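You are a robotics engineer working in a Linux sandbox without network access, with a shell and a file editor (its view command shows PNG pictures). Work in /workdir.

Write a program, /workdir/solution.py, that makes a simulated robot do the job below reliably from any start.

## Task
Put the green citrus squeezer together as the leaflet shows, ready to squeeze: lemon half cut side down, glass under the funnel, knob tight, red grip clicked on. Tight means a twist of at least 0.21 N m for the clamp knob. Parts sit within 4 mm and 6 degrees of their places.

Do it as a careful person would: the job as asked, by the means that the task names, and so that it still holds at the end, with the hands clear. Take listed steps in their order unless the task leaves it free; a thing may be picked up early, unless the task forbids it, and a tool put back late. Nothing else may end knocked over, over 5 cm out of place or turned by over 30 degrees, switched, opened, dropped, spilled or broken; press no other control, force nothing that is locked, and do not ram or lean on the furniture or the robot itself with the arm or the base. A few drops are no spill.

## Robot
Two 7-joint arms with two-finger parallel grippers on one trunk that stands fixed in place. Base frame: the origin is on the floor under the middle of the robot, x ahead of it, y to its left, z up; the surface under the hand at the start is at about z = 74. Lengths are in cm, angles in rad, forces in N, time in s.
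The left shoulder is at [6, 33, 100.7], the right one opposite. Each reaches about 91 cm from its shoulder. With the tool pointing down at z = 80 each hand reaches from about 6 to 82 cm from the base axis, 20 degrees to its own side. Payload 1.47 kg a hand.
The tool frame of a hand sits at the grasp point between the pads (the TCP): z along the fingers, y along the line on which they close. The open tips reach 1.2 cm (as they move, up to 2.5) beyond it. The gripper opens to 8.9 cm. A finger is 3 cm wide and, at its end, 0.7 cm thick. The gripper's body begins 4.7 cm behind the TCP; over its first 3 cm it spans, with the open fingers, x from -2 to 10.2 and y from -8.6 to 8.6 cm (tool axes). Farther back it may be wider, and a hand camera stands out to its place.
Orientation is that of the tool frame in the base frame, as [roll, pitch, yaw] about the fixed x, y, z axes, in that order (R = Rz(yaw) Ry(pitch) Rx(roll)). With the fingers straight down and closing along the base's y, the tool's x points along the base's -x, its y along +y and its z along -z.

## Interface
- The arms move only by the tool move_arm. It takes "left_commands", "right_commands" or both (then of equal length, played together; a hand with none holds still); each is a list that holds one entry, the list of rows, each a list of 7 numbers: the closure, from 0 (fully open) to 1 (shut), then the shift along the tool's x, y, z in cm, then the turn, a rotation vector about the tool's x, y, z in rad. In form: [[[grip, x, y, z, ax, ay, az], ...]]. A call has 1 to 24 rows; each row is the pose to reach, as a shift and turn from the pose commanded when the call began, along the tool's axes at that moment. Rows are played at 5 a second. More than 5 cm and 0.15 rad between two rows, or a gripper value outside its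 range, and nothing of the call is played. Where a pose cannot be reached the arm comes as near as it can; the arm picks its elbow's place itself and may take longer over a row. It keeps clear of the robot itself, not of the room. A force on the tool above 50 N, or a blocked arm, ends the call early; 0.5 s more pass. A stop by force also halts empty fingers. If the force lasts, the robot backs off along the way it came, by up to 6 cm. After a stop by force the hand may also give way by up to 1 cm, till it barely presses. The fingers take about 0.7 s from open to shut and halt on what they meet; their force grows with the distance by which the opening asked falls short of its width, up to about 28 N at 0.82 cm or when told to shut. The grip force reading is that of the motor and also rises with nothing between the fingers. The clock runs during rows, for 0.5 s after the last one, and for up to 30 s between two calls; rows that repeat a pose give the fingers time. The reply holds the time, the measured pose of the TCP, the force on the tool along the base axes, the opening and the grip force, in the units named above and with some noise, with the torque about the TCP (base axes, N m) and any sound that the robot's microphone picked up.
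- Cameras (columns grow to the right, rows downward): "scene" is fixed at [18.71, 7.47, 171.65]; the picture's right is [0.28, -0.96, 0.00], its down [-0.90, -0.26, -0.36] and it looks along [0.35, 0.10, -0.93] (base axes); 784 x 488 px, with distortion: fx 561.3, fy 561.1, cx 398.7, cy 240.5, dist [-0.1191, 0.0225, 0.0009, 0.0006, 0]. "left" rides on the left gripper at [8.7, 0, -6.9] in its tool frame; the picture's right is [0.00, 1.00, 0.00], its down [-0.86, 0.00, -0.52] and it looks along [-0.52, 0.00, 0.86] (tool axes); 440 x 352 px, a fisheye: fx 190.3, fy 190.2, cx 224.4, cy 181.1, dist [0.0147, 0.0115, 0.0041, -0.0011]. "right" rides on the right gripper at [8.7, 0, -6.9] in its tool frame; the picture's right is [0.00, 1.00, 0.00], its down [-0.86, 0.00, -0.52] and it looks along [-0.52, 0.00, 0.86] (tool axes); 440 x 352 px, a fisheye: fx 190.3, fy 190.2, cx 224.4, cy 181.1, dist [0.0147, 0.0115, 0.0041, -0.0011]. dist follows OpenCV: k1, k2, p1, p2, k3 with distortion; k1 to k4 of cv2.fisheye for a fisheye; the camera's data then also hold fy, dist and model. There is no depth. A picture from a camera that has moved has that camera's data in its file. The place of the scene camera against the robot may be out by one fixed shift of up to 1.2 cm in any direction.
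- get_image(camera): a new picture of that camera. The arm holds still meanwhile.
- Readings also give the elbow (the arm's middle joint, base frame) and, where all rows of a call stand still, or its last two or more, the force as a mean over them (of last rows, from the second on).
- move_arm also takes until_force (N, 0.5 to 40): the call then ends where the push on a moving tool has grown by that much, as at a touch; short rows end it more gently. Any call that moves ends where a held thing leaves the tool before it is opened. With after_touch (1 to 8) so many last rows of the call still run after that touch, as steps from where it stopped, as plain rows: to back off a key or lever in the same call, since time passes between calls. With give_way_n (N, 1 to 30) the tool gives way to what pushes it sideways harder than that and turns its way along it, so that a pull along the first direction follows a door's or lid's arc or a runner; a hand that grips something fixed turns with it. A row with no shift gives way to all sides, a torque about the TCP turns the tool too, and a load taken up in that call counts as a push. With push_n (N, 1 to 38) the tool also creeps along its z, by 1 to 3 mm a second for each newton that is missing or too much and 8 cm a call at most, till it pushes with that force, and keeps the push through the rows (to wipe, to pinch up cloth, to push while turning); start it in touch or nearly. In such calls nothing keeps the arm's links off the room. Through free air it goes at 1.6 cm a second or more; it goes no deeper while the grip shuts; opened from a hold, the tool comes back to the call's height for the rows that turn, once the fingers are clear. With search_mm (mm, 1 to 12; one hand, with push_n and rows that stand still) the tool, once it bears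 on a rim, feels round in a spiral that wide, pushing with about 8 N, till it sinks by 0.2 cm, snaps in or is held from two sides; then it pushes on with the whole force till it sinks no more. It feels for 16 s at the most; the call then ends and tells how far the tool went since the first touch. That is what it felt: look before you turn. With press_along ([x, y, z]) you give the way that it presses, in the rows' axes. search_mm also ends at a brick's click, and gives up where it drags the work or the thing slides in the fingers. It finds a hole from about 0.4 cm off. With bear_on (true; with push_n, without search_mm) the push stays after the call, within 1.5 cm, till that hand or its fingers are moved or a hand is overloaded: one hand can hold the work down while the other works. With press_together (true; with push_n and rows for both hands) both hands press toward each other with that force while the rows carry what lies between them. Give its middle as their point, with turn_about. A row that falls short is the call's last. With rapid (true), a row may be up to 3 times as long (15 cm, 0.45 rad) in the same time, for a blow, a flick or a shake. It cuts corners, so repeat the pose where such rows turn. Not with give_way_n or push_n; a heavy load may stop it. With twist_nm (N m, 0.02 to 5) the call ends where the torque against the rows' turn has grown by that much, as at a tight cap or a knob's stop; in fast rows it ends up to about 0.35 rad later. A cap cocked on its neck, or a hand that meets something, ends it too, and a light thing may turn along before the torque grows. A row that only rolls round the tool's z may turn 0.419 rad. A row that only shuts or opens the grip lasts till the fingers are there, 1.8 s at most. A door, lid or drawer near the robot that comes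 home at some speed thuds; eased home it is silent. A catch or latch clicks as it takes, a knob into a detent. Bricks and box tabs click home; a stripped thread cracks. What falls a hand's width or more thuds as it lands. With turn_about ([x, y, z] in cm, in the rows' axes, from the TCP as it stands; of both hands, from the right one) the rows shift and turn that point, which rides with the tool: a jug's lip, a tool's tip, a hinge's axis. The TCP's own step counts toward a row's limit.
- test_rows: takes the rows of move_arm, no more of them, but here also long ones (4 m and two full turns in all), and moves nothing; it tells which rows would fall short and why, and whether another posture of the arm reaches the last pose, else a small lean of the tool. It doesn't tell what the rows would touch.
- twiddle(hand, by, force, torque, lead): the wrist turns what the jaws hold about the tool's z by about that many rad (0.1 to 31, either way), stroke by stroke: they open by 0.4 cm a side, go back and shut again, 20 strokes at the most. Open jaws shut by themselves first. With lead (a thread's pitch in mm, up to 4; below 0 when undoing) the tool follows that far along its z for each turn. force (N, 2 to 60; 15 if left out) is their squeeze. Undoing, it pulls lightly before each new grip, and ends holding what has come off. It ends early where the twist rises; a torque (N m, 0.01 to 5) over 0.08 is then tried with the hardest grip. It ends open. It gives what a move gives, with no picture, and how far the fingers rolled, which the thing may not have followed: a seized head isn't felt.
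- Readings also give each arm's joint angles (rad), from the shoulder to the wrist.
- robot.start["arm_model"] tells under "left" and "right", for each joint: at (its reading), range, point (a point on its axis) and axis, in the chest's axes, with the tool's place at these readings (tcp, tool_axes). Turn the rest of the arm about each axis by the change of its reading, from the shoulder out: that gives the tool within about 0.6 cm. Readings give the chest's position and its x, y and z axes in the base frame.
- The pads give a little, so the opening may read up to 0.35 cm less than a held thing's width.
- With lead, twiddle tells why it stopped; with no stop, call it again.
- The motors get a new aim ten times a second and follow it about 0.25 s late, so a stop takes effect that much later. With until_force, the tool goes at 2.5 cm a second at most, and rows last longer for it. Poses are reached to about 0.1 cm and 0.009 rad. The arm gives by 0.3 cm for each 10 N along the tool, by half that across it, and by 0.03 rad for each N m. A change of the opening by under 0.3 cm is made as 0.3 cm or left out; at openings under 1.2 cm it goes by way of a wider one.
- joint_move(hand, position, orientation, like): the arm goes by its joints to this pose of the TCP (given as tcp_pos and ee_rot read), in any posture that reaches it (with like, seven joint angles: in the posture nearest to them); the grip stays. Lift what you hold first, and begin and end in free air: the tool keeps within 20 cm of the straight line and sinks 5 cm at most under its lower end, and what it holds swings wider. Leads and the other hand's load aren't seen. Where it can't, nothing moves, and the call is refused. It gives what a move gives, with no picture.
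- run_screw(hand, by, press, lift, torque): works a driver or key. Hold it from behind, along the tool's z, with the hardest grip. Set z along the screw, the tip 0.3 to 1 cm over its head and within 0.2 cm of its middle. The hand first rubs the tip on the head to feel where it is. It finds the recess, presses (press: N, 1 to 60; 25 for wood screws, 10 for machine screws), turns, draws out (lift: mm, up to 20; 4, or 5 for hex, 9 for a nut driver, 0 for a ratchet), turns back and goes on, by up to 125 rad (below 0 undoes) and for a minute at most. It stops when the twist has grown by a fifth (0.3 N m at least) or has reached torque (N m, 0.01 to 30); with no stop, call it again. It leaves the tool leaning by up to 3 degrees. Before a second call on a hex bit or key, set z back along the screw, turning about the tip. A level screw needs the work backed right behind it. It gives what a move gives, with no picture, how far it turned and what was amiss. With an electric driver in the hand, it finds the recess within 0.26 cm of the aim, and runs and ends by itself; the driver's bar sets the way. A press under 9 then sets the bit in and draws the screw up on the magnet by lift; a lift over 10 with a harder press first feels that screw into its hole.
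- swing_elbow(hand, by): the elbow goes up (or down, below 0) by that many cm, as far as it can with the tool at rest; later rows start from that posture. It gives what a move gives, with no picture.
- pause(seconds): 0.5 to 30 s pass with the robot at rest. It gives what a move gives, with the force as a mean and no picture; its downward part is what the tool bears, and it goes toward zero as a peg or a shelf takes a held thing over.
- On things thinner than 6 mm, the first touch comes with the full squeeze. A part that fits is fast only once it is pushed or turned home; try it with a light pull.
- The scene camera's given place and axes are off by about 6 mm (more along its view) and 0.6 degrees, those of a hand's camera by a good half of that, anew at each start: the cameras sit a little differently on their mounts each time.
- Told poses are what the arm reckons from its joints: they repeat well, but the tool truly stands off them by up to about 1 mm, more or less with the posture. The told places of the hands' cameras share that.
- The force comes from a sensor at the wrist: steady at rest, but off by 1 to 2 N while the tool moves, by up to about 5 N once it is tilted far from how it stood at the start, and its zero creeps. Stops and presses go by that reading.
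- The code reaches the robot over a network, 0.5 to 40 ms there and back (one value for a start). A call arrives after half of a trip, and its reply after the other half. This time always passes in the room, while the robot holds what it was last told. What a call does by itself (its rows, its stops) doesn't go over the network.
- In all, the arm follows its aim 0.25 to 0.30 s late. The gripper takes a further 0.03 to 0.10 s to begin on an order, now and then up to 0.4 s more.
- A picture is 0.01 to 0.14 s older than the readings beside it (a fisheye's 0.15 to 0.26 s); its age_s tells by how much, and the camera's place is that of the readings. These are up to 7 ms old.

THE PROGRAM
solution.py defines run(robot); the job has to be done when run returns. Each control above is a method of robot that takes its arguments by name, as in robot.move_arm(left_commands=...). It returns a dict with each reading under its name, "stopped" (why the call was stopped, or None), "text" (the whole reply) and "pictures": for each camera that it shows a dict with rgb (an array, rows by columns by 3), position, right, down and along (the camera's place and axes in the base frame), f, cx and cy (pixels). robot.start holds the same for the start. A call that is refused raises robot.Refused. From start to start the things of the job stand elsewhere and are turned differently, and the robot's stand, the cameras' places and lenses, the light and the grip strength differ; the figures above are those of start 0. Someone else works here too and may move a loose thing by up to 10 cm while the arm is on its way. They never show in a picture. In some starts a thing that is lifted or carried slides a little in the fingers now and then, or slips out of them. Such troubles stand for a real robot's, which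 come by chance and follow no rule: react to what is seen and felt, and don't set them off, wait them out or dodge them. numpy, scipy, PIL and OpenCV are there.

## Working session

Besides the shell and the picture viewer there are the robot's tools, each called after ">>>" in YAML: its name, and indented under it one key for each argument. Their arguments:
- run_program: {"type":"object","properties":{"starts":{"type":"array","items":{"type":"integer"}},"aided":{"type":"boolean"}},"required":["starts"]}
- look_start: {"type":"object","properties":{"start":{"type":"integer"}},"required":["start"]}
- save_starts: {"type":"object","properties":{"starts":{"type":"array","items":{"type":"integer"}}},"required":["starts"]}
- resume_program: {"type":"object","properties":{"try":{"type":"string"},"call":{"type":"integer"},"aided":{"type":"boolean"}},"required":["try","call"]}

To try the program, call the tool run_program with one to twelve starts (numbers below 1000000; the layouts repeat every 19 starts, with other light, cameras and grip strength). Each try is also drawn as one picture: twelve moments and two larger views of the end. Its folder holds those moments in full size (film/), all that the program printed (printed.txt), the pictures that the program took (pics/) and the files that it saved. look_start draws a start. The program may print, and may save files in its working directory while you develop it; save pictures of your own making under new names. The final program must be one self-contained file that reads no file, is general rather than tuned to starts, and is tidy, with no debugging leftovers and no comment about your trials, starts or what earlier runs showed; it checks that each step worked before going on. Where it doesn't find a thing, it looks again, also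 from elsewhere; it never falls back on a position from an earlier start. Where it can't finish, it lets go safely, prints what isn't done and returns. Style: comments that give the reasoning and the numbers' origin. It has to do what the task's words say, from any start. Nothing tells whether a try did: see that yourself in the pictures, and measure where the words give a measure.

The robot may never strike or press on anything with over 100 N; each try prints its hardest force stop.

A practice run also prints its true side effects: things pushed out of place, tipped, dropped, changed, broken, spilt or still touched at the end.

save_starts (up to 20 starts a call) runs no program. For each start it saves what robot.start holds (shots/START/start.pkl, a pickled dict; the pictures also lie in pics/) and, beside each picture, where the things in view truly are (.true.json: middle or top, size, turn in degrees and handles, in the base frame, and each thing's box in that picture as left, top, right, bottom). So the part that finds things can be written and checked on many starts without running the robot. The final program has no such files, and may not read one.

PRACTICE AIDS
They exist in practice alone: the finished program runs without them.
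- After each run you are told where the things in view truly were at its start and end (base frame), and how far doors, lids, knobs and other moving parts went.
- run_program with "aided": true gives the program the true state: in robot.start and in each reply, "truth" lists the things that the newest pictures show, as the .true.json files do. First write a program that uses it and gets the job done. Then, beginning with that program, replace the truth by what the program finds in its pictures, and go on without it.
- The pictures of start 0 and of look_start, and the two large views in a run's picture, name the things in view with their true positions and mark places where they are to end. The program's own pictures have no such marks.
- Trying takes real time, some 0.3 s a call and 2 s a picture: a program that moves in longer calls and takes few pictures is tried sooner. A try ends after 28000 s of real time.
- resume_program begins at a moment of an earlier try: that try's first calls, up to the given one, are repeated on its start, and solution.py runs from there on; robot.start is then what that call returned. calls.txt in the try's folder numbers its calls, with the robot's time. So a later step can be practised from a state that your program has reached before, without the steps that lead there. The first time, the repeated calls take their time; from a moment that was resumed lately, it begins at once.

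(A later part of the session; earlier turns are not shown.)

```bash
cd /workdir; cat src/10_geom* src/20_shape* src/30_parts*
```

```text
from functools import cached_property, lru_cache
from itertools import product

import cv2
import numpy as np
from scipy import ndimage
from scipy.optimize import linear_sum_assignment
from scipy.spatial import cKDTree
from scipy.spatial.transform import Rotation

TABLE = 74.0  # height of the work top, from the task's description
HANDS = ("left", "right")
EX, EY, EZ = np.eye(3)


# ---------------------------------------------------------------- geometry
# A pose is a 4 x 4 matrix; lengths are in cm and angles in rad throughout.

def unit(v):
    v = np.asarray(v, float)
    return v / (np.linalg.norm(v, axis=-1, keepdims=True) + 1e-12)


def pose(at=(0, 0, 0), turn=(0, 0, 0)):
    """Pose from a place and a rotation vector or matrix."""
    T = np.eye(4)
    turn = np.array(turn, float)
    T[:3, :3] = turn if turn.ndim == 2 else cv2.Rodrigues(turn)[0]
    T[:3, 3] = at
    return T


def yawed(angle, at=(0, 0, 0)):
    return pose(at, EZ * angle)


def inv(T):
    return pose(-T[:3, :3].T @ T[:3, 3], T[:3, :3].T)


def apply(T, points):
    return np.asarray(points, float) @ T[:3, :3].T + T[:3, 3]


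def shifted(T, by):
    """The pose moved along the axes of the frame that it is given in."""
    return pose(T[:3, 3] + by, T[:3, :3])


def rotvec(R):
    return Rotation.from_matrix(R).as_rotvec()


def yaw_of(T):
    return np.arctan2(T[1, 0], T[0, 0])


def heading(angle):
    return np.array([np.cos(angle), np.sin(angle), 0.0])


def wrap(angle, period=2 * np.pi):
    return (angle + period / 2) % period - period / 2


def angle_between(a, b):
    return np.arccos(np.clip(unit(a) @ unit(b), -1, 1))


def swing(a, b):
    """Rotation vector of the shortest turn that takes direction a to b."""
    return unit(np.cross(a, b)) * angle_between(a, b)


def turned_about(T, point, turn):
    return pose(point, turn) @ pose(-np.asarray(point, float)) @ T


# ---------------------------------------------------------------- shapes
# A shape is a set of outlines that show as edges in a picture, convex solids
# that tell which of them are hidden from a given eye, and points on its skin
# that the arm has to keep clear of.

EDGE_STEP = 0.22  # about four pixels in a close-up
SKIN_STEP = 0.45  # finer than a fingertip is thick


def frustum_planes(r0, z0, r1, z1, sides=24):
    a = np.arange(sides) * 2 * np.pi / sides
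    slope = (r1 - r0) / (z1 - z0)
    side = np.c_[np.cos(a), np.sin(a), np.full(sides, -slope), np.full(sides, r0 - slope * z0)]
    return side / np.hypot(1, slope)


def prism_planes(outline):
    p = np.asarray(outline, float)
    d = unit(np.roll(p, -1, 0) - p)
    n = np.c_[d[:, 1], -d[:, 0]]
    return np.c_[n, np.zeros(len(p)), (n * p).sum(1)]


def capped(planes, z0, z1):
    return np.vstack([planes, [0, 0, -1, -z0], [0, 0, 1, z1]])


def rectangle(x0, x1, y0, y1):
    return [(x0, y0), (x1, y0), (x1, y1), (x0, y1)]


def square(half):
    return rectangle(-half, half, -half, half)


def polygon(radius, corners, phase=0.0):
    return [tuple(radius * heading(phase + k * 2 * np.pi / corners)[:2]) for k in range(corners)]


def ray_span(planes, points, rays, shrink):
    """Where each ray (0 at its point, 1 at the eye) enters and leaves a convex solid."""
    room = planes[:, 3] - shrink - points @ planes[:, :3].T
    rate = rays @ planes[:, :3].T
    rate = np.where(np.abs(rate) < 1e-9, 1e-9, rate)
    t = room / rate
    return np.where(rate < 0, t, -9).max(1), np.where(rate > 0, t, 9).min(1)


class Shape:
    def __init__(self, step=EDGE_STEP, skin_step=SKIN_STEP):
        self.step, self.skin_step = step, skin_step
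        self.points, self.tangents, self.weights = np.zeros((0, 3)), np.zeros((0, 3)), np.zeros(0)
        self.smooth, self.solids, self.skin = [], [], np.zeros((0, 3))
        self.frame = np.eye(4)

    def at(self, frame):
        """What is added from here on is given in this frame."""
        self.frame = frame
        return self

    def _edge(self, points, tangents, weight):
        self.points = np.vstack([self.points, apply(self.frame, points)])
        self.tangents = np.vstack([self.tangents, unit(tangents) @ self.frame[:3, :3].T])
        self.weights = np.r_[self.weights, np.full(len(points), weight)]
        return self

    def circle(self, r, z, weight=1.0):
        n = max(12, int(2 * np.pi * r / self.step))
        c, s = np.cos(np.arange(n) * 2 * np.pi / n), np.sin(np.arange(n) * 2 * np.pi / n)
        return self._edge(np.c_[r * c, r * s, np.full(n, z)], np.c_[-s, c, np.zeros(n)], weight)

    def line(self, a, b, weight=1.0, trim=0.0):
        a, b = np.array(a, float), np.array(b, float)
        a, b = a + trim * unit(b - a), b - trim * unit(b - a)
        n = max(1, int(np.linalg.norm(b - a) / self.step))
        return self._edge(a + (b - a) * (np.arange(n)[:, None] + 0.5) / n, np.tile(b - a, (n, 1)), weight)

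    def loop(self, outline, z, weight=1.0, trim=0.0):
        for a, b in zip(outline, list(outline[1:]) + [outline[0]]):
            self.line((*a, z), (*b, z), weight, trim)
        return self

    def solid(self, planes, bore=None):
        def placed(p):
            n = p[:, :3] @ self.frame[:3, :3].T
            return np.c_[n, p[:, 3] + n @ self.frame[:3, 3]]
        self.solids.append((placed(planes), None if bore is None else placed(bore)))
        return self

    def _spaced(self, a, b):
        return np.linspace(a, b, 2 + int(np.linalg.norm(np.subtract(b, a)) / self.skin_step))

    def lathe(self, profile, bore=None, weight=1.0, opaque=True):
        """A convex body of revolution from (radius, z) pairs, rising; it shows its silhouette."""
        rows, planes, rings = [], [], [(profile[-1][0] / 2, profile[-1][1])] if bore is None else []
        for (r0, z0), (r1, z1) in zip(profile, profile[1:]):
            length = np.hypot(r1 - r0, z1 - z0)
            n = max(1, int(length / self.step))
            for f in (np.arange(n) + 0.5) / n:
                rows.append((r0 + f * (r1 - r0), z0 + f * (z1 - z0), (z1 - z0) / length, (r0 - r1) / length))
            planes.append(frustum_planes(r0, z0, r1, z1, 24 if max(r0, r1) > 1.3 else 12))
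            rings.extend(self._spaced((r0, z0), (r1, z1)))
        for r, z in rings:
            a = self._spaced(0, 2 * np.pi * r)[1:] / r
            self.skin = np.vstack([self.skin, apply(self.frame, np.c_[r * np.cos(a), r * np.sin(a), 0 * a + z])])
        if weight:
            self.smooth.append((self.frame, np.array(rows), weight))
        return self.solid(capped(np.vstack(planes), profile[0][1], profile[-1][1]), bore) if opaque else self

    def block(self, outline, z0, z1, bore=None, weight=1.0, trim=0.3, inset=0.0):
        """A prism; its upright edges are drawn in by inset where they are rounded."""
        corners = np.array(outline, float)
        if weight:
            self.loop(outline, z1, weight, trim).loop(outline, z0, weight / 2, trim)
            for p in corners - inset * np.sign(corners - corners.mean(0)):
                self.line((*p, z0), (*p, z1), weight / 2, trim)
        sides = prism_planes(outline)
        wall = np.vstack([self._spaced(a, b)[1:] for a, b in zip(corners, np.roll(corners, -1, 0))])
        (x0, y0), (x1, y1) = corners.min(0), corners.max(0)
        top = np.array([(x, y, z1) for x in self._spaced(x0, x1) for y in self._spaced(y0, y1)])
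        skin = [top[(top @ sides[:, :3].T < sides[:, 3]).all(1)]]
        skin += [np.c_[wall, np.full(len(wall), z)] for z in self._spaced(z0, z1)]
        self.skin = np.vstack([self.skin, apply(self.frame, np.vstack(skin))])
        return self.solid(capped(sides, z0, z1), bore)

    @cached_property
    def ball(self):
        """Middle and radius of a ball that holds the shape."""
        points = np.vstack([self.skin, self.points])
        middle = (points.min(0) + points.max(0)) / 2
        return middle, np.linalg.norm(points - middle, axis=1).max()

    @cached_property
    def beads(self):
        """A few skin points, about 1.2 cm apart, that stand for the shape while it is carried."""
        return self.skin[np.unique(np.round(self.skin / 1.2), axis=0, return_index=True)[1]]

    def hides(self, points, eye, shrink=0.04):
        """Which points the solids hide; a shrink below 0 makes the solids fatter."""
        middle, radius = self.ball
        rays = eye - points
        t = np.clip(((middle - points) * rays).sum(1) / (rays * rays).sum(1), 0, 1)
        near = np.flatnonzero(np.linalg.norm(points + t[:, None] * rays - middle, axis=1) < radius + 0.5)
        hidden = np.zeros(len(points), bool)
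        for planes, bore in self.solids if len(near) else ():
            t0, t1 = ray_span(planes, points[near], rays[near], shrink)
            t0, t1 = np.maximum(t0, 0), np.minimum(t1, 1)
            hit = t0 < t1
            if bore is not None:
                b0, b1 = ray_span(bore, points[near], rays[near], -shrink)
                hit &= ~((b0 <= t0) & (b1 >= t1))
            hidden[near[hit]] = True
        return hidden

    def outline(self, eye):
        """Points, tangents and weights of the edges that an eye (in the shape's frame) sees."""
        P, T, W = [self.points], [self.tangents], [self.weights]
        for frame, rows, weight in self.smooth:
            e = apply(inv(frame), eye)
            r, z, nr, nz = rows.T
            cos = (r * nr + (z - e[2]) * nz) / (np.hypot(e[0], e[1]) * nr + 1e-9)
            ok = np.abs(cos) < 0.995
            for side in (-1, 1):
                a = np.arctan2(e[1], e[0]) + side * np.arccos(np.clip(cos, -1, 1))
                p = np.c_[r * np.cos(a), r * np.sin(a), z]
                t = unit(np.cross(np.c_[nr * np.cos(a), nr * np.sin(a), nz], p - e))
                P.append(apply(frame, p))
                T.append(t @ frame[:3, :3].T)
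                W.append(weight * ok)
        P, T, W = np.vstack(P), np.vstack(T), np.concatenate(W)
        keep = (W > 0) & ~self.hides(P, eye)
        return P[keep], T[keep], W[keep]


# ---------------------------------------------------------------- the kit
# Sizes were measured on the parts with the hand cameras. Each part's frame has
# its origin at the bottom of its mating axis and z the way it points when
# fitted. The stand's frame is at the foot of the column, x toward the dish.

CUP_AXIS = 6.25  # from the column to the axis that dish, glass, funnel and lemon share
SHOULDER = 22.05  # where the square column ends and the threaded stud begins
STUD_TOP = 23.7
SOCKET = pose((3.86, 3.0, 7.31), EY * np.radians(-20))  # mouth of the lever socket, in the head's frame
ROD_STUB, ROD_COLLAR, ROD_LENGTH = 3.15, 4.95, 11.8  # ends of the short stub, the hex collar and the shaft
GRIP_LENGTH = 5.8
ROD_DEPTH = 2.1  # how far the rod goes into its socket
GRIP_DEPTH = 2.7  # how far the red grip goes over the rod


def base_shape():
    side = [(-2.85, 3.8), (-2.2, 4.96), (-1.2, 5.57), (8.9, 6.29), (10.5, 5.7), (11.6, 4.7), (12.34, 3.27)]
    plate = [(x, -y) for x, y in side] + side[::-1]
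    s = Shape(0.3).block(plate, 0, 1.16, weight=0).loop(plate, 1.16).loop(plate, 0)
    return s.circle(2.09, 1.16, 0.5).circle(1.45, 4.58, 0.5).lathe([(2.09, 1.16), (1.45, 4.58)])


def stand_shape():
    s = base_shape()
    s.block(square(0.75), 4.58, SHOULDER - 0.2, weight=0).loop(square(0.75), SHOULDER - 0.2, trim=0.1)
    for corner in square(0.73):
        s.line((*corner, 5.5), (*corner, SHOULDER - 0.3))
    s.lathe([(0.39, SHOULDER), (0.39, STUD_TOP - 0.1)]).circle(0.39, STUD_TOP - 0.1)
    return s.at(pose((CUP_AXIS, 0, 0))).circle(3.14, 1.16, 0.5)


def dish_shape():
    s = Shape().circle(2.97, 1.39).circle(2.59, 0.15).circle(2.7, 0, 0.3)
    return s.lathe([(2.7, 0), (2.97, 1.39)], capped(frustum_planes(2.59, 0.15, 2.9, 1.39), 0.15, 2), 0.5)


def glass_shape():
    return Shape().circle(2.6, 5.62).circle(1.97, 0, 0.5).lathe([(1.97, 0), (2.6, 5.62)], opaque=False)


def sleeve_shape():
    s = Shape().circle(1.43, 4.8).circle(1.43, 0).circle(1.12, 4.8, 0.5)
    return s.lathe([(1.43, 0), (1.43, 4.8)])


def bracket_shape():
    s = Shape().block(square(1.35), 0, 1.8, prism_planes(square(0.88)), inset=0.06).loop(square(0.88), 1.8, 1.5, 0.15)
    s.block(rectangle(1.35, 2.5, -1, 1), 0, 1.8, weight=0)
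    s.at(pose((CUP_AXIS, 0, 0))).circle(3.86, 1.82).circle(3.86, 0, 0.5).circle(3.34, 1.82).circle(3.29, 0, 0.5)
    return s.lathe([(3.86, 0), (3.86, 1.82)], frustum_planes(3.29, 0, 3.34, 1.82))


def funnel_shape():
    s = Shape().circle(3.51, 4.42).circle(2.905, 2.42).circle(1.1, 0.89)
    s.lathe([(1.25, 0), (1.25, 0.8)], frustum_planes(1.2, 0, 1.2, 1), 0)
    s.lathe([(1.25, 0.8), (3.02, 2.2)], frustum_planes(1.1, 0.85, 2.92, 2.35), 0)
    return s.lathe([(3.02, 2.2), (3.51, 4.42)], frustum_planes(2.95, 2.2, 3.2, 4.42), 0.3)


def strainer_shape():
    s = Shape().circle(3.1, 1.68).circle(2.89, 1.68).circle(2.92, 0.26).circle(3.04, 0, 0.3)
    return s.lathe([(3.04, 0), (3.1, 1.68)], capped(frustum_planes(2.92, 0.26, 2.9, 1.68), 0.26, 2), 0.5)


def lemon_shape():
    dome = [(2.5 * np.cos(a), 2.8 * np.sin(a)) for a in np.linspace(0, 1.2, 8)]
    return Shape(0.1).circle(2.49, 0, 0.5).lathe(dome + [(0.15, 3.2)])


def head_shape():
    s = Shape().block(square(1.35), 0, 6.0, prism_planes(square(0.87)), inset=0.06).loop(square(0.87), 6.0, 2, 0.15)
    s.block(rectangle(1.35, 3.74, -0.62, 0.62), 2.7, 5.68)
    s.block(rectangle(3.74, 7.6, -1.24, 1.24), 2.4, 5.9, inset=0.08)
    s.at(pose((6.2, 0, 0))).circle(0.595, 8.1).lathe([(0.595, 5.9), (0.595, 8.1)])
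    s.circle(2.98, 0).lathe([(2.98, 0), (2.7, 0.8), (2.0, 1.6), (1.0, 2.1)], weight=0)
    s.at(pose((5.01, 0, 4.08), EX * -np.pi / 2)).circle(1.17, 4.06).lathe([(1.17, 1.3), (1.17, 4.06)])
    s.at(SOCKET).circle(0.9, 0).circle(0.52, -0.08, 2)
    return s.lathe([(0.9, -2.2), (0.9, 0)], frustum_planes(0.55, -2, 0.55, 0))


def knob_shape():
    return Shape(0.15).block(polygon(1.66, 8, np.pi / 8), 0, 1.95, trim=0.1)


def rod_shape():
    s = Shape().circle(0.49, 0, 2).lathe([(0.49, 0), (0.49, ROD_STUB)])
    s.block(polygon(0.86, 6, np.pi / 6), ROD_STUB, ROD_COLLAR, trim=0.05)
    return s.lathe([(0.49, ROD_COLLAR), (0.49, ROD_LENGTH - 0.05)]).circle(0.49, ROD_LENGTH - 0.05, 2)


def grip_shape():
    s = Shape().circle(1.19, 0.03, 2).circle(1.12, GRIP_LENGTH - 0.03, 2)
    return s.lathe([(1.2, 0), (1.2, GRIP_LENGTH)])


def leaflet_shape():
    """A board on its lower front edge, leaning back along x."""
    s = Shape(0.8, 1.0).at(pose(turn=EY * np.radians(22)))
    corners = [(0, -21, 0), (0, 21, 0), (0, 21, 28.5), (0, -21, 28.5)]
    for a, b in zip(corners, corners[1:] + corners[:1]):
        s.line(a, b)
    s.block(rectangle(0, 0.4, -21, 21), 0, 28.5, weight=0)
    s.skin = s.skin * (1, 1.04, 1.02) - 0.8 * EX  # it is light and less well measured than the parts
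    return s


SHAPES = dict(leaflet=leaflet_shape(), stand=stand_shape(), dish=dish_shape(), glass=glass_shape(), sleeve=sleeve_shape(),
              bracket=bracket_shape(), funnel=funnel_shape(), strainer=strainer_shape(), lemon=lemon_shape(),
              head=head_shape(), knob=knob_shape(), rod=rod_shape(), grip=grip_shape())

# The leaflet's steps 2 to 13, each with the part's place in the stand's frame;
# the heights are the sums of the parts below.
HEAD_SEAT = pose((0, 0, 16.2))
ROD_SEAT = HEAD_SEAT @ SOCKET @ pose((0, 0, -ROD_DEPTH))
STEPS = [("dish", pose((CUP_AXIS, 0, 1.4))), ("glass", pose((CUP_AXIS, 0, 1.65))),
         ("sleeve", pose((0, 0, 4.8))), ("bracket", pose((0, 0, 9.6))),
         ("funnel", pose((CUP_AXIS, 0, 8.05))), ("strainer", pose((CUP_AXIS, 0, 11.7))),
         ("lemon", pose((CUP_AXIS, 0, 12.0))), ("sleeve", pose((0, 0, 11.4))),
         ("head", HEAD_SEAT), ("knob", pose((0, 0, 22.05))),
         ("rod", ROD_SEAT), ("grip", ROD_SEAT @ pose((0, 0, ROD_LENGTH - GRIP_DEPTH)))]

# How a part lies on the table, before its own shift and turn. The rod rests on
# a flat of its collar and on its long end, so its stub points 2 degrees up.
LYING = dict(rod=pose((0, 0, 0.75), EY * np.radians(92)) @ pose((0, 0, -4.0)),
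             grip=pose((0, 0, 1.2), EY * np.pi / 2) @ pose((0, 0, -GRIP_LENGTH / 2)))


# What shows against the table: each part's colour, and its silhouette where that isn't its whole shape.
PAINT = dict(stand="green", glass="clear", sleeve="black", knob="black", lemon="yellow", grip="red")
SILHOUETTES = dict(SHAPES, stand=base_shape(), glass=Shape().lathe([(1.97, 0), (2.6, 5.62)]))
ROUND_KINDS = ("dish", "glass", "sleeve", "funnel", "strainer", "lemon")


def resting(kind, x, y, yaw):
    return yawed(yaw, (x, y, TABLE)) @ LYING.get(kind, np.eye(4))


class Thing:
    """A shape somewhere: its pose is in the base frame, or in the tool frame of the hand that carries it."""

    def __init__(self, kind, at, carrier=None, shape=None):
        self.kind, self.pose, self.carrier = kind, at, carrier
        self.shape = shape or SHAPES[kind]
        self.since = 0  # pictures with a lower number show it elsewhere

    @property
    def middle(self):
        return apply(self.pose, self.shape.ball[0])


# ---------------------------------------------------------------- the gripper
# Sizes from the task's description and from a look with the other hand's camera.

FULL_GAP = 8.88
FINGER_HALF_WIDTH = 1.55
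CAMERA_MOUNT = pose((8.65, 0, -6.94), unit([[0, 1, 0], [-0.856, 0, -0.517], [-0.517, 0, 0.856]]).T)


def tip_reach(gap):
    """How far the tips stand beyond the TCP: they swing on 5.5 cm links, 1.2 cm when open, 2.5 cm at most."""
    return np.sqrt(5.5 ** 2 - (gap / 2 - 0.9) ** 2) - 3.0


def pointing(azimuth, tilt):
    """Tool axes with the fingers down, leaning by tilt toward the azimuth; at tilt > 0 the camera is on the low side."""
    return (yawed(azimuth) @ pose(turn=np.diag([-1.0, 1, -1])) @ pose(turn=EY * -tilt))[:3, :3]


@lru_cache(None)
def hand_balls(gap):
    """Rows of x, y, z and radius in the tool frame: exact at the fingers, 3 mm too large elsewhere."""
    g, tip, balls = gap / 2, tip_reach(gap), []
    for s in (-1, 1):
        balls += [(x, s * (g + 0.33), tip - z, 0.33) for x in (-1.25, -0.4, 0.4, 1.25) for z in (0.3, 1.0)]
        balls += [(x, s * (g + 0.7), tip - z, 0.7) for x in (-0.9, 0, 0.9) for z in (2.1, 3.2)]
        balls += [(x, s * (g + 1.0), tip - 4.7, 1.2) for x in (-0.6, 0.6)]
        balls += [(0, s * (3.3 + 0.4 * gap), tip - 6, 1.3), (0, s * (5 + 0.33 * gap), tip - 7.6, 1.3)]
        balls += [(0, s * 2.8, -7.3, 2.8), (0, s * 2.1, -10, 3.5), (0, s * 1.1, -13, 4.1)]
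    balls += [(x, y, -6, 1.4) for x in (-1.2, 1.2) for y in (-4, -2, 0, 2, 4)]
    balls += [(0, 0, z, 4.3) for z in (-17, -21, -26)]
    balls += [(-4.4, y, z, 1.85) for y in (-1.6, 0, 1.6) for z in (-9.2, -11.1)]  # the box opposite the camera
    balls += [(9.2, 0, -8.3, 2.4), (6.8, 0, -10.3, 1.1), (5, 0, -11.6, 1.1)]  # the camera and its stalk
    return np.array(balls)


@lru_cache(None)
def hand_shape(gap):
    """The hand as it hides things, and the fingers' outline against the table as its own camera sees it."""
    g, tip, w, s = gap / 2, tip_reach(gap), FINGER_HALF_WIDTH, Shape(0.15, 2.0)
    for k in (-1, 1):
        s.line((w, k * (g + 0.25), tip), (w, k * (g + 0.55), tip), 3)
        s.line((w, k * (g + 0.66), tip - 0.2), (w, k * (g + 0.66), tip - 1.3))
        if gap > 3:
            s.line((1.15, k * g, tip - 0.2), (-1.15, k * g, tip - 0.2))
            s.line((-1.45, k * g, tip - 0.6), (-1.45, k * g, tip - 2.6))
        s.block(rectangle(-w, w, *sorted((k * g, k * (g + 0.66)))), tip - 4, tip, weight=0)
        s.block(rectangle(-1.1, 1.1, *sorted((k * g, k * (g + 1.4)))), tip - 4, tip - 1.4, weight=0)
        s.block(rectangle(-1.6, 1.6, *sorted((k * g, k * (g + 2.0)))), tip - 7, tip - 3.8, weight=0)
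        s.block(rectangle(-1.2, 1.2, *sorted((k * 2.0, k * (6 + 0.3 * gap)))), -9, tip - 5, weight=0)
    s.block(rectangle(-2.6, 2.6, -5.2, 5.2), -15, -4.7, weight=0)
    return s
```

```bash
cd /workdir; cat src/40_vision* src/45_top*
```

```text
# ---------------------------------------------------------------- seeing
# A thing is measured by laying its outline over pictures and moving it until
# the outline sits on the pictures' edges.

class Camera:
    def __init__(self, name):
        self.name = name
        self.fix = np.eye(4)  # where the camera truly sits, seen from its told pose


class Picture:
    taken = 0

    def __init__(self, data, camera, tools, gaps, arms):
        self.number = Picture.taken = Picture.taken + 1
        self.camera, self.data, self.gaps, self.arms = camera, data, dict(gaps), arms
        axes = np.array([data["right"], data["down"], data["along"]]).T
        self.told = pose(data["position"], Rotation.from_matrix(axes).as_matrix())
        self.tools = dict(tools)
        if camera.name in HANDS:
            self.tools[camera.name] = self.told @ inv(CAMERA_MOUNT)
        self.rgb, self.loads = np.asarray(data["rgb"]), []
        self.fisheye = data.get("model") == "fisheye"

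    @property
    def frame(self):
        return self.told @ self.camera.fix

    @cached_property
    def slopes(self):
        """The smoothed picture and its change per pixel along the columns and the rows."""
        smooth = cv2.GaussianBlur(self.rgb.astype(np.float32), (0, 0), 0.6)
        return smooth, cv2.Scharr(smooth, -1, 1, 0) / 32, cv2.Scharr(smooth, -1, 0, 1) / 32

    def pixels(self, c):
        """Pixels of points given in the camera's own axes."""
        d, k = self.data, self.data["dist"]
        if self.fisheye:
            r = np.hypot(c[..., 0], c[..., 1]) + 1e-9
            t = np.arctan2(r, c[..., 2])
            scale = t * np.polyval([k[3], k[2], k[1], k[0], 1], np.minimum(t * t, 2)) / r
            x, y = c[..., 0] * scale, c[..., 1] * scale
        else:
            depth = np.maximum(c[..., 2], 1e-3)
            u, v = c[..., 0] / depth, c[..., 1] / depth
            r2 = np.minimum(u * u + v * v, 1.5)
            scale = np.polyval([k[4], k[1], k[0], 1], r2)
            x = u * scale + 2 * k[2] * u * v + k[3] * (r2 + 2 * u * u)
            y = v * scale + k[2] * (r2 + 2 * v * v) + 2 * k[3] * u * v
        return np.stack([d["f"] * x + d["cx"], d.get("fy", d["f"]) * y + d["cy"]], -1)

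    def project(self, points):
        return self.pixels(apply(inv(self.frame), points))

    def inside(self, uv, border=3):
        rows, columns = self.rgb.shape[:2]
        ok = (np.abs(uv - (columns / 2, rows / 2)) < (columns / 2 - border, rows / 2 - border)).all(-1)
        if self.fisheye:  # the lens lights a circle only
            ok &= np.linalg.norm(uv - (self.data["cx"], self.data["cy"]), axis=-1) < 1.12 * self.data["f"] - border
        return ok

    def placed(self, thing):
        return thing.pose if thing.carrier is None else self.tools[thing.carrier] @ thing.pose

    def hidden(self, points, things=(), fingers=True):
        """Which points (base frame) lie behind other things or behind the robot."""
        eye = self.frame[:3, 3]
        covers = [(t.shape, self.placed(t)) for t in things]
        if fingers:
            covers += [(hand_shape(round(self.gaps[h], 1)), self.tools[h]) for h in HANDS]
        out = np.zeros(len(points), bool)
        for shape, at in covers:
            back = inv(at)
            out |= shape.hides(apply(back, points), apply(back, eye), -0.06)
        balls = [self.arms[h] for h in HANDS if h != self.camera.name]
        for middle, radius in ((b[:3], b[3]) for b in np.vstack(balls) if b[3] > 2):
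            rays = eye - points
            t = np.clip(((middle - points) * rays).sum(1) / (rays * rays).sum(1), 0, 1)
            out |= np.linalg.norm(points + t[:, None] * rays - middle, axis=1) < radius
        return out

    def sample(self, image, uv):
        uv = uv.astype(np.float32)
        return cv2.remap(image, uv[..., 0], uv[..., 1], cv2.INTER_LINEAR, borderMode=cv2.BORDER_REPLICATE)

    def edges_across(self, uv, normals, reach):
        """Edges met along each normal: offsets in half pixels, their quality (0 to 1) and their exact offsets."""
        steps = np.arange(-np.ceil(reach) - 2, np.ceil(reach) + 2.1, 0.5)
        tangents = np.c_[-normals[:, 1], normals[:, 0]]
        line = uv[:, None] + steps[:, None] * normals[:, None]
        smooth, dx, dy = (sum(self.sample(image, line + k * tangents[:, None]) for k in (-1.3, 0, 1.3)) / 3
                          for image in self.slopes)
        nx, ny = normals.T[:, :, None, None]
        across, along = np.linalg.norm(dx * nx + dy * ny, axis=2), np.linalg.norm(dy * nx - dx * ny, axis=2)
        before, after = np.roll(across, 1, 1), np.roll(across, -1, 1)
        peak = (across > before) & (across >= after)
        peak[:, [0, -1]] = False
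        # An edge counts by its contrast over the grain, by running the right way,
        # and less beside a stronger one, where sharpening draws a false edge.
        quality = across ** 2 / (across ** 2 + (1.5 + 0.015 * smooth.mean(2)) ** 2)
        quality *= (across ** 2 / (across ** 2 + along ** 2 + 1e-6)) ** 2
        quality *= np.sqrt(across / (ndimage.maximum_filter1d(across, 11, axis=1) + 1e-6))
        exact = steps + 0.25 * np.clip((before - after) / (before - 2 * across + after - 1e-6), -2, 2)
        return steps, quality * peak, exact


class Sighting:
    """The visible outline of one thing in one picture, and how it moves with the thing and the camera."""

    def __init__(self, thing, picture, others):
        self.thing, self.picture = thing, picture
        at = picture.placed(thing)
        points, tangents, weights = thing.shape.outline(apply(inv(at), picture.frame[:3, 3]))
        world = apply(at, points)
        uv = picture.project(world)
        run = (picture.project(world + 0.01 * tangents @ at[:3, :3].T) - uv) / 0.01
        keep = picture.inside(uv) & ~picture.hidden(world, [t for t in others if t is not thing], thing.kind != "hand")
        self.points, self.uv = points[keep], uv[keep]
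        self.normals = unit(np.c_[-run[keep, 1], run[keep, 0]])
        # Points that crowd within two pixels of each other share their evidence.
        self.weights = weights[keep] * np.minimum(1, np.linalg.norm(run[keep], axis=1) * thing.shape.step / 2)

    def linearised(self, pivot):
        """Pixels now, and their change along the normals with a small move of the thing (about pivot) and the camera."""
        picture, thing = self.picture, self.thing
        view = inv(picture.frame) @ picture.placed(thing) @ inv(thing.pose) @ pivot
        local = apply(inv(pivot) @ thing.pose, self.points)
        c = apply(view, local)
        uv = picture.pixels(c)
        rate = np.stack([((picture.pixels(c + 1e-3 * e) - uv) * self.normals).sum(1) / 1e-3 for e in np.eye(3)], 1)
        turned = rate @ view[:3, :3]
        return uv, np.c_[turned, np.cross(local, turned)], -np.c_[rate, np.cross(c, rate)]


class Unknown:
    """A thing whose pose is in doubt by sigma (three shifts, three turns) along the axes of pivot."""

    def __init__(self, thing, sigma, pivot=None):
        self.thing, self.start = thing, thing.pose.copy()
        self.sigma = np.maximum(np.array(sigma, float), 1e-5)
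        self.pivot = pose(thing.middle) if pivot is None else pivot
        self.x = np.zeros(6)

    def move(self, by):
        self.x = self.x + by
        self.thing.pose = self.pivot @ pose(self.x[:3], self.x[3:]) @ inv(self.pivot) @ self.start

    @property
    def moved_pivot(self):
        return self.pivot @ pose(self.x[:3])


def sightings(thing, pictures, others):
    found = [Sighting(thing, picture, others) for picture in pictures
             if picture.number >= thing.since and (thing.kind != "hand" or picture.camera.name == thing.carrier)]
    return [s for s in found if len(s.points) >= 6]


def support(thing, pictures, others, tolerance=0.8):
    """The share of the visible outline that lies on edges, and how much outline is visible."""
    hit = total = 0.0
    for s in sightings(thing, pictures, others):
        _, quality, exact = s.picture.edges_across(s.uv, s.normals, 2)
        hit += s.weights @ (quality * np.exp(-0.5 * (exact / tolerance) ** 2)).max(1)
        total += s.weights.sum()
    return hit / (total + 1e-6), total


def hunt(unknown, pictures, others, scale=1.0):
    """Try many poses within the doubt and take the one whose outline meets most edges."""
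    sigma, tables = unknown.sigma * scale, []
    for s in sightings(unknown.thing, pictures, others):
        every = slice(None, None, 1 + len(s.points) // 160)
        rate = s.linearised(unknown.moved_pivot)[1][every]
        reach = min(24.0, 2 + 2.2 * np.linalg.norm(rate * sigma, axis=1).max())
        steps, quality, _ = s.picture.edges_across(s.uv[every], s.normals[every], reach)
        tables.append((rate, steps, quality * (s.weights[every] * every.step)[:, None], reach))
    if not tables:
        return
    draws = np.random.default_rng(0).normal(size=(700, 6))
    draws[0] = 0
    seeds = np.zeros((1, 6))
    for spread in (1.1, 0.4, 0.15):
        trials = (seeds[:, None] + draws[:700 // len(seeds)] * sigma * spread).reshape(-1, 6)
        score = np.zeros(len(trials))
        for rate, steps, quality, reach in tables:
            blur = 2 * max(0.7, reach * spread / 12)  # in half pixels
            kernel = np.exp(-0.5 * (np.arange(-int(3 * blur), int(3 * blur) + 1) / blur) ** 2)
            near = ndimage.grey_dilation(np.log(quality + 1e-6), structure=np.log(kernel)[None], mode="nearest")
            index = np.clip(np.rint((trials @ rate.T - steps[0]) * 2).astype(int), 0, len(steps) - 1)
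            score += np.exp(near)[np.arange(len(rate)), index].sum(1)
        score *= 1 - 0.004 * (((trials + unknown.x) / unknown.sigma) ** 2).sum(1)
        seeds = trials[np.argsort(-score)[:7]]
    unknown.move(seeds[0])


def nearest_edges(sighting, uv, width):
    """Offsets to the edges that lie within about width pixels of the outline, and how much each counts."""
    _, quality, exact = sighting.picture.edges_across(uv, sighting.normals, 2 * width)
    liking = quality * np.exp(-0.5 * (exact / width) ** 2)
    return exact[np.arange(len(uv)), liking.argmax(1)], sighting.weights * liking.max(1)


def own_fit(sighting, uv, width):
    """Offsets to where the outline was found in this picture alone; far-off finds count less."""
    offset = ((sighting.uv - uv) * sighting.normals).sum(1)
    return offset, sighting.weights / (1 + np.mean(offset ** 2) / width ** 2) ** 2


def adjust(unknowns, cameras, seen, match, width):
    """One least-squares step for several things at once and for the cameras' mounts; returns their covariance."""
    # The mounts are off by about 4 mm (more along the view) and 0.35 degrees; the scene camera's twice that.
    doubts = [u.sigma for u in unknowns]
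    doubts += [np.array([0.3, 0.3, 0.5, 0.007, 0.007, 0.007]) * (2.5 if c.name == "scene" else 1) for c in cameras]
    state = [u.x for u in unknowns] + [np.r_[c.fix[:3, 3], rotvec(c.fix[:3, :3])] for c in cameras]
    normal = np.diag(np.concatenate(doubts) ** -2.0)
    pull = -normal @ np.concatenate(state)
    for i, s in seen:
        uv, rate, by_camera = s.linearised(unknowns[i].moved_pivot)
        offset, weight = match(s, uv, width)
        columns = np.arange(6 * i, 6 * i + 6)
        if s.picture.camera in cameras:
            j = 6 * (len(unknowns) + cameras.index(s.picture.camera))
            columns, rate = np.r_[columns, j:j + 6], np.c_[rate, by_camera]
        normal[np.ix_(columns, columns)] += rate.T @ (rate * weight[:, None])
        pull[columns] += rate.T @ (weight * offset)
    step = np.linalg.solve(normal, pull).reshape(-1, 6)
    for u, by in zip(unknowns, step):
        u.move(by)
    for camera, by in zip(cameras, step[len(unknowns):]):
        camera.fix = camera.fix @ pose(by[:3], by[3:])
    return np.linalg.inv(normal)


def polish(unknowns, pictures, others, cameras=(), widths=(1.6, 1.1, 0.8, 0.7)):
    for k, width in enumerate(widths):
        if k % 2 == 0:
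            seen = [(i, s) for i, u in enumerate(unknowns) for s in sightings(u.thing, pictures, others)]
        covariance = adjust(unknowns, cameras, seen, nearest_edges, width)
    return covariance


def calibrate(unknowns, pictures, others, cameras, doubt):
    """Find each outline in each picture by itself, then move things and mounts until all the finds agree."""
    seen = []
    for (i, u), picture in product(enumerate(unknowns), pictures):
        kept = u.thing.pose
        free = Unknown(u.thing, (doubt, doubt, doubt, 0.015, 0.015, 0.03))
        if sightings(u.thing, [picture], others) and measure(free, [picture], others) > 0.4:
            seen += [(i, s) for s in sightings(u.thing, [picture], others)]
        u.thing.pose = kept
    for width in (12, 6, 3, 2, 1.2, 0.8):
        adjust(unknowns, cameras, seen, own_fit, width)
    polish(unknowns, pictures, others, cameras, (1.3, 1.1, 0.9, 0.8, 0.7, 0.7))


def measure(unknown, pictures, others):
    """Find a thing within its doubt; returns the support for the pose that it then has."""
    hunt(unknown, pictures, others)
    hunt(unknown, pictures, others, 0.3)
    polish([unknown], pictures, others)
    return support(unknown.thing, pictures, others)[0]


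def on_table(thing, shift, turn):
    """The doubt of a thing that rests on the table: the told heights are good to about 1 mm."""
    spins = thing.kind in ROUND_KINDS and abs(thing.pose[2, 2]) > 0.9
    return Unknown(thing, (shift, shift, 0.04, 0, 0, 0 if spins else turn))



def open_fingers(hand):
    """The open fingers as a landmark: they tie a camera's mount to its tool."""
    fingers = Thing("hand", np.eye(4), hand, hand_shape(round(FULL_GAP, 1)))
    return Unknown(fingers, (0.04, 0.02, 0.04, 0, 0, 0), np.eye(4))


# ---------------------------------------------------------------- finding
# A picture is laid out on the table's plane. The table is plain, so whatever
# differs from it there is a thing, and a shape's silhouette tells which.

CELL = 0.25
GRID = np.stack(np.meshgrid(np.arange(24, 100, CELL), np.arange(-56, 76, CELL), TABLE, indexing="ij"), -1)[:, :, 0]


def cell_of(point):
    return np.rint((np.asarray(point)[..., :2] - GRID[0, 0, :2]) / CELL).astype(int)


def grown(mask, cm):
    """The mask made wider by so many cm, or narrower below 0."""
    n = 2 * int(round(abs(cm) / CELL)) + 1
    change = cv2.dilate if cm > 0 else cv2.erode
    return change(mask.astype(np.uint8), cv2.getStructuringElement(cv2.MORPH_ELLIPSE, (n, n))) > 0


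def largest(mask):
    labels = ndimage.label(mask)[0]
    return labels == 1 + np.bincount(labels.ravel(), minlength=2)[1:].argmax()


def cut(image, corner, size):
    """A window of a map, with zeros beyond the map's border."""
    move = np.float32([[1, 0, -corner[1]], [0, 1, -corner[0]]])
    return cv2.warpAffine(image, move, (int(size[1]), int(size[0])), flags=cv2.INTER_NEAREST)


def ramp(values, none, full):
    return np.clip((values - none) / (full - none), 0, 1).astype(np.float32)


def surface(colour, plain, sample):
    """Follow the light and shade of the surface that the sample cells show: its colour, and where it lies bare."""
    usual = np.median(colour[sample], 0)
    likely = bare = plain & (np.abs(colour - usual) < (0.6, 0.035, 0.05)).all(2)
    for _ in range(3):
        weight = bare.astype(np.float32)[..., None]
        ground = cv2.GaussianBlur(colour * weight, (0, 0), 8) + 0.002 * usual
        ground /= cv2.GaussianBlur(weight, (0, 0), 8)[..., None] + 0.002
        bare = likely & (np.abs(colour - ground) < (0.08, 0.02, 0.03)).all(2)
    return ground, bare


def paints(contrast, rough):
    """How well each cell fits each colour. The contrasts are logarithms; shadows darken the table by up to 0.3."""
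    light, red, yellow = contrast.transpose(2, 0, 1)
    maps = dict(green=ramp(red, -0.09, -0.16), red=ramp(red, 0.2, 0.36), yellow=ramp(yellow, 0.2, 0.45))
    grey = 1 - np.max(list(maps.values()), 0)
    maps["odd"] = np.max([ramp(light, -0.28, -0.45), ramp(light, 0.08, 0.16), ramp(red, -0.007, -0.016),
                          ramp(yellow, -0.014, -0.03), ramp(rough, 10, 18), 1 - grey], 0)
    maps["black"] = grey * ramp(light, -0.5, -0.78)
    maps["steel"] = grey * maps["odd"] * (1 - 0.4 * ramp(light, -0.8, -1.1))
    maps["clear"] = grey * ramp(red, -0.005, -0.013) * ramp(light, -0.45, -0.25) * ramp(yellow, -0.07, -0.04)
    return maps


class TopView:
    def __init__(self, picture):
        self.picture, self.eye = picture, picture.frame[:3, 3]
        uv, coarse = picture.project(GRID), GRID[::4, ::4]
        covered = picture.hidden(coarse.reshape(-1, 3), picture.loads).reshape(coarse.shape[:2])
        # Pixels per cm along the line of sight, where they are fewest.
        self.sharpness = picture.data["f"] * (self.eye[2] - TABLE) / ((GRID - self.eye) ** 2).sum(2)
        self.seen = picture.inside(uv, 6) & (self.sharpness > 2.2) & ~grown(covered.repeat(4, 0).repeat(4, 1), 1)
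        self.open = self.seen
        smooth, dx, dy = picture.slopes
        rgb = picture.sample(smooth, uv) + 10
        r, g, b = np.log(rgb).transpose(2, 0, 1)
        colour = cv2.GaussianBlur(np.dstack([(r + g + b) / 3, r - g, g - b]), (0, 0), 0.8)
        rough = cv2.blur(picture.sample(np.sqrt((dx * dx + dy * dy).mean(2)), uv) / rgb.mean(2), (3, 3))
        # The work table is what most of the ground ahead of the robot shows.
        ahead = self.seen & (np.abs(GRID[..., :2] - (60, 20)) < (18, 42)).all(2)
        ahead = ahead if ahead.any() else ~ahead
        rough /= np.percentile(rough[ahead], 35) + 1e-6
        plain = self.seen & (rough < 2.2)
        ground, bare = surface(colour, plain, ahead & (rough < 2.2))
        # Its edge is a line that parts it from a floor of much the same colour.
        self.tables = [largest(grown(bare, -0.25))]
        # A part may also stand on the paler table that joins it on the right.
        beside = largest(plain & (colour[..., 0] > ground[..., 0] - 0.1) & (colour[..., 2] < ground[..., 2] - 0.06))
        if beside.sum() * CELL ** 2 > 100 and GRID[beside][:, 1].mean() < 0:
            pale = surface(colour, plain & ~bare, beside)[0]
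            nearer = ndimage.distance_transform_edt(~beside) < ndimage.distance_transform_edt(~self.tables[0])
            ground = np.where(nearer[..., None], pale, ground)
            self.tables.append(beside)
        self.paints = paints(colour - ground, rough)

    def silhouette(self, shape, at):
        """The corner cell of a window round the shape, and the cells in it that the shape covers."""
        points = apply(at, shape.beads)
        reach = (self.eye[2] - TABLE) / np.maximum(self.eye[2] - points[:, 2:], 0.2 * (self.eye[2] - TABLE))
        cells = cell_of(self.eye + (points - self.eye) * reach)
        corner = np.clip(cells.min(0) - 9, 0, np.array(GRID.shape[:2]) - 1)
        end = np.maximum(cells.max(0) + 9, corner + 1)
        window, back = GRID[corner[0]:end[0], corner[1]:end[1]], inv(at)
        mask = shape.hides(apply(back, window.reshape(-1, 3)), apply(back, self.eye), 0)
        return corner, mask.reshape(window.shape[:2])

    def explain(self, things, top):
        """Leave open only that part of the table's top which these things don't account for."""
        covered = np.zeros(self.seen.shape, bool)
        for thing in things:
            if thing.carrier is None and thing.kind != "other" and self.picture.number >= thing.since:
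                (i, j), mask = self.silhouette(thing.shape if thing.kind != "glass" else SILHOUETTES["glass"], thing.pose)
                covered[i:i + mask.shape[0], j:j + mask.shape[1]] |= mask
        self.open = self.seen & top & ~grown(covered, 0.75)
        return self

    def worth(self, point):
        """How good a view of this place it is."""
        return cut(np.float32(np.minimum(self.sharpness, 9) * self.open), cell_of(point) - 12, (25, 25)).mean()

    def overlap(self, kind, at, reach):
        """For each shift within reach (cells): the right colour inside the silhouette, its area, that colour round it."""
        corner, mask = self.silhouette(SILHOUETTES[kind], at)
        size = np.array(mask.shape) + 2 * reach
        seen = cut(self.open.view(np.uint8), corner - reach, size).astype(np.float32)
        paint = cut(self.paints[PAINT.get(kind, "steel")], corner - reach, size) * seen
        rim = 0.3 * (grown(mask, 0.5) & ~mask) + (grown(mask, 1.75) & ~grown(mask, 0.5))
        # What can't be seen counts a little against the shape, so that it isn't found behind things.
        return [cv2.matchTemplate(image, np.float32(cells), cv2.TM_CCORR)
                for image, cells in ((paint, mask), (0.1 + 0.9 * seen, mask), (paint, rim))]


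def table_top(views):
    """The cells within the outlines of the tables that these views show."""
    top = np.zeros(GRID.shape[:2], np.uint8)
    for k in (0, 1):
        cells = np.vstack([np.argwhere(table) for v in views for table in v.tables[k:k + 1]] + [np.zeros((0, 2))])
        if len(cells):
            cv2.fillConvexPoly(top, cv2.convexHull(cells[:, ::-1].astype(np.int32)), 1)
    return grown(top, -0.5)


class Spot:
    """A patch of the table where something unexplained stands."""

    def __init__(self, cells, colours):
        self.points, self.colours = GRID[cells], colours
        self.middle = (self.points.min(0) + self.points.max(0)) / 2
        self.radius = np.linalg.norm(self.points - self.middle, axis=1).max()
        self.thickness = 2 * CELL * ndimage.distance_transform_edt(cells).max()


def spots(views, known):
    """Patches that most views see covered: seen from elsewhere, a thing covers other table, but the same foot."""
    top = table_top(views)
    weights = [np.minimum(v.sharpness, 9) ** 2 * v.explain(known, top).open for v in views]
    total = np.sum(weights, 0) + 1e-3
    mean = {name: sum(w * v.paints[name] for w, v in zip(weights, views)) / total for name in views[0].paints}
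    labels, count = ndimage.label(grown(grown(grown(mean["odd"] > 0.55, -0.25), 0.75), -0.5))
    patches = (labels == k for k in range(1, count + 1))
    return [Spot(cells, {name: m[cells].sum() * CELL ** 2 for name, m in mean.items()})
            for cells in patches if cells.sum() * CELL ** 2 > 2]


def placings(kind, spot):
    """The ways in which a part may rest with its middle on a spot, and the step in yaw between them."""
    period = dict(grip=np.pi, rod=np.pi, knob=np.pi / 4).get(kind, 2 * np.pi)
    count = 1 if kind in ROUND_KINDS else dict(grip=8, rod=15, knob=1).get(kind, 16)
    poses = [resting(kind, 0, 0, k * period / count) for k in range(count)]
    return [shifted(at, (spot.middle - apply(at, SILHOUETTES[kind].ball[0])) * (1, 1, 0)) for at in poses], period / count


def likeness(kind, at, views, reach):
    """The best overlap (0 to 1) of silhouette and colour within reach cm of the pose, and the pose that has it."""
    cells = int(reach / CELL)
    inside, area, round_it = np.sum([v.overlap(kind, at, cells) for v in views], 0)
    score = inside / (area + 1) * inside / (inside + round_it + 1)
    best = np.unravel_index(score.argmax(), score.shape)
    return float(score[best]), shifted(at, np.r_[(np.array(best) - cells) * CELL, 0])


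def spun(kind, at, angle):
    """A resting part turned about the upright through its middle."""
    return turned_about(at, apply(at, SILHOUETTES[kind].ball[0]), EZ * angle)


def fit(kind, spot, views, known):
    """The part that would explain a spot best, and how well: the overlap of its silhouette times its edges' support."""
    size = SILHOUETTES[kind].ball[1]
    if spot.colours[PAINT.get(kind, "steel")] < 0.15 * size ** 2 or spot.radius < 0.35 * size:
        return 0.0, None
    views = sorted(views, key=lambda v: -v.worth(spot.middle))[:4]
    views = [v for v in views if v.worth(spot.middle) >= 0.5 * views[0].worth(spot.middle)]
    reach = np.clip(abs(spot.radius - size) + 1.5, 1.5, 8)
    poses, step = placings(kind, spot)
    rough = sorted((likeness(kind, at, views[:2], reach) for at in poses), key=lambda r: -r[0])
    tries = [at for score, at in rough[:3] if score > max(0.3, 0.85 * rough[0][0])]
    if tries and kind == "rod":  # its silhouette hardly tells its ends apart
        tries = [tries[0], spun(kind, tries[0], np.pi)]
    found = [(0.0, None)]
    for at in tries:
        turns = (0,) if kind in ROUND_KINDS else (-step / 3, 0, step / 3)
        thing = Thing(kind, max((likeness(kind, spun(kind, at, a), views, 1) for a in turns), key=lambda r: r[0])[1])
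        edges = measure(on_table(thing, 0.3, step / 4), [v.picture for v in views], known)
        found.append((edges * likeness(kind, thing.pose, views, 0.25)[0], thing))
    return max(found, key=lambda f: f[0])


def identify(kinds, patches, views, known):
    """Share the spots out among the wanted kinds so that the fits are best in sum; returns (score, thing) pairs."""
    fits = {kind: [fit(kind, spot, views, known) for spot in patches] for kind in set(kinds)}
    table = np.array([[score for score, _ in fits[kind]] for kind in kinds]).reshape(len(kinds), len(patches))
    identify.table = table
    shared = [fits[kinds[i]][j] for i, j in zip(*linear_sum_assignment(-table ** 2)) if table[i, j] > 0]
    found = []
    for score, thing in sorted(shared, key=lambda f: -f[0]):
        if all(np.linalg.norm((thing.middle - t.middle)[:2]) > 2.5 for _, t in found):  # two spots, one thing
            found.append((score, thing))
    return found


def find_stand(views):
    """The stand as the newest view that shows it well has it. One view alone needs no calibration."""
    for view in views[::-1]:
        score, stand = max([fit("stand", spot, [view], []) for spot in spots([view], [])] + [(0.0, None)],
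                           key=lambda f: f[0])
        if score > 0.45:
            stand.since = view.picture.number
            return stand
    return None


def find_leaflet(views):
    """The leaflet's foot is a straight line of 42 cm, with table before it and at its ends, and none behind it."""
    table = grown(np.any([t for v in views for t in v.tables], 0), 0.75)
    covered = np.float32(np.any([v.seen for v in views], 0) * np.where(table, -1, 1))
    x, y = np.meshgrid(np.arange(-56, 57) * CELL, np.arange(-112, 113) * CELL, indexing="ij")
    found = []
    for yaw in np.radians(np.arange(-20, 21, 2)):
        deep, wide = x * np.cos(yaw) + y * np.sin(yaw), np.abs(y * np.cos(yaw) - x * np.sin(yaw))
        zones = ((deep > 0) & (deep < 7) & (wide < 21), (deep < 0) & (deep > -3) & (wide < 21),
                 (deep > 0) & (deep < 4) & (wide > 21) & (wide < 26))
        pattern = sum(share * zone / zone.sum() for share, zone in zip((0.5, -0.3, -0.2), zones))
        score = cv2.filter2D(covered, -1, np.float32(pattern), borderType=cv2.BORDER_CONSTANT)
        best = np.unravel_index(score.argmax(), score.shape)
        found.append((score[best], yaw, *GRID[best][:2]))
    score, yaw, x, y = max(found)
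    if score < 0.55:
        return None
    leaflet = Thing("leaflet", resting("leaflet", x, y, yaw))
    measure(on_table(leaflet, 0.5, 0.015), [v.picture for v in views], [])
    return leaflet
```

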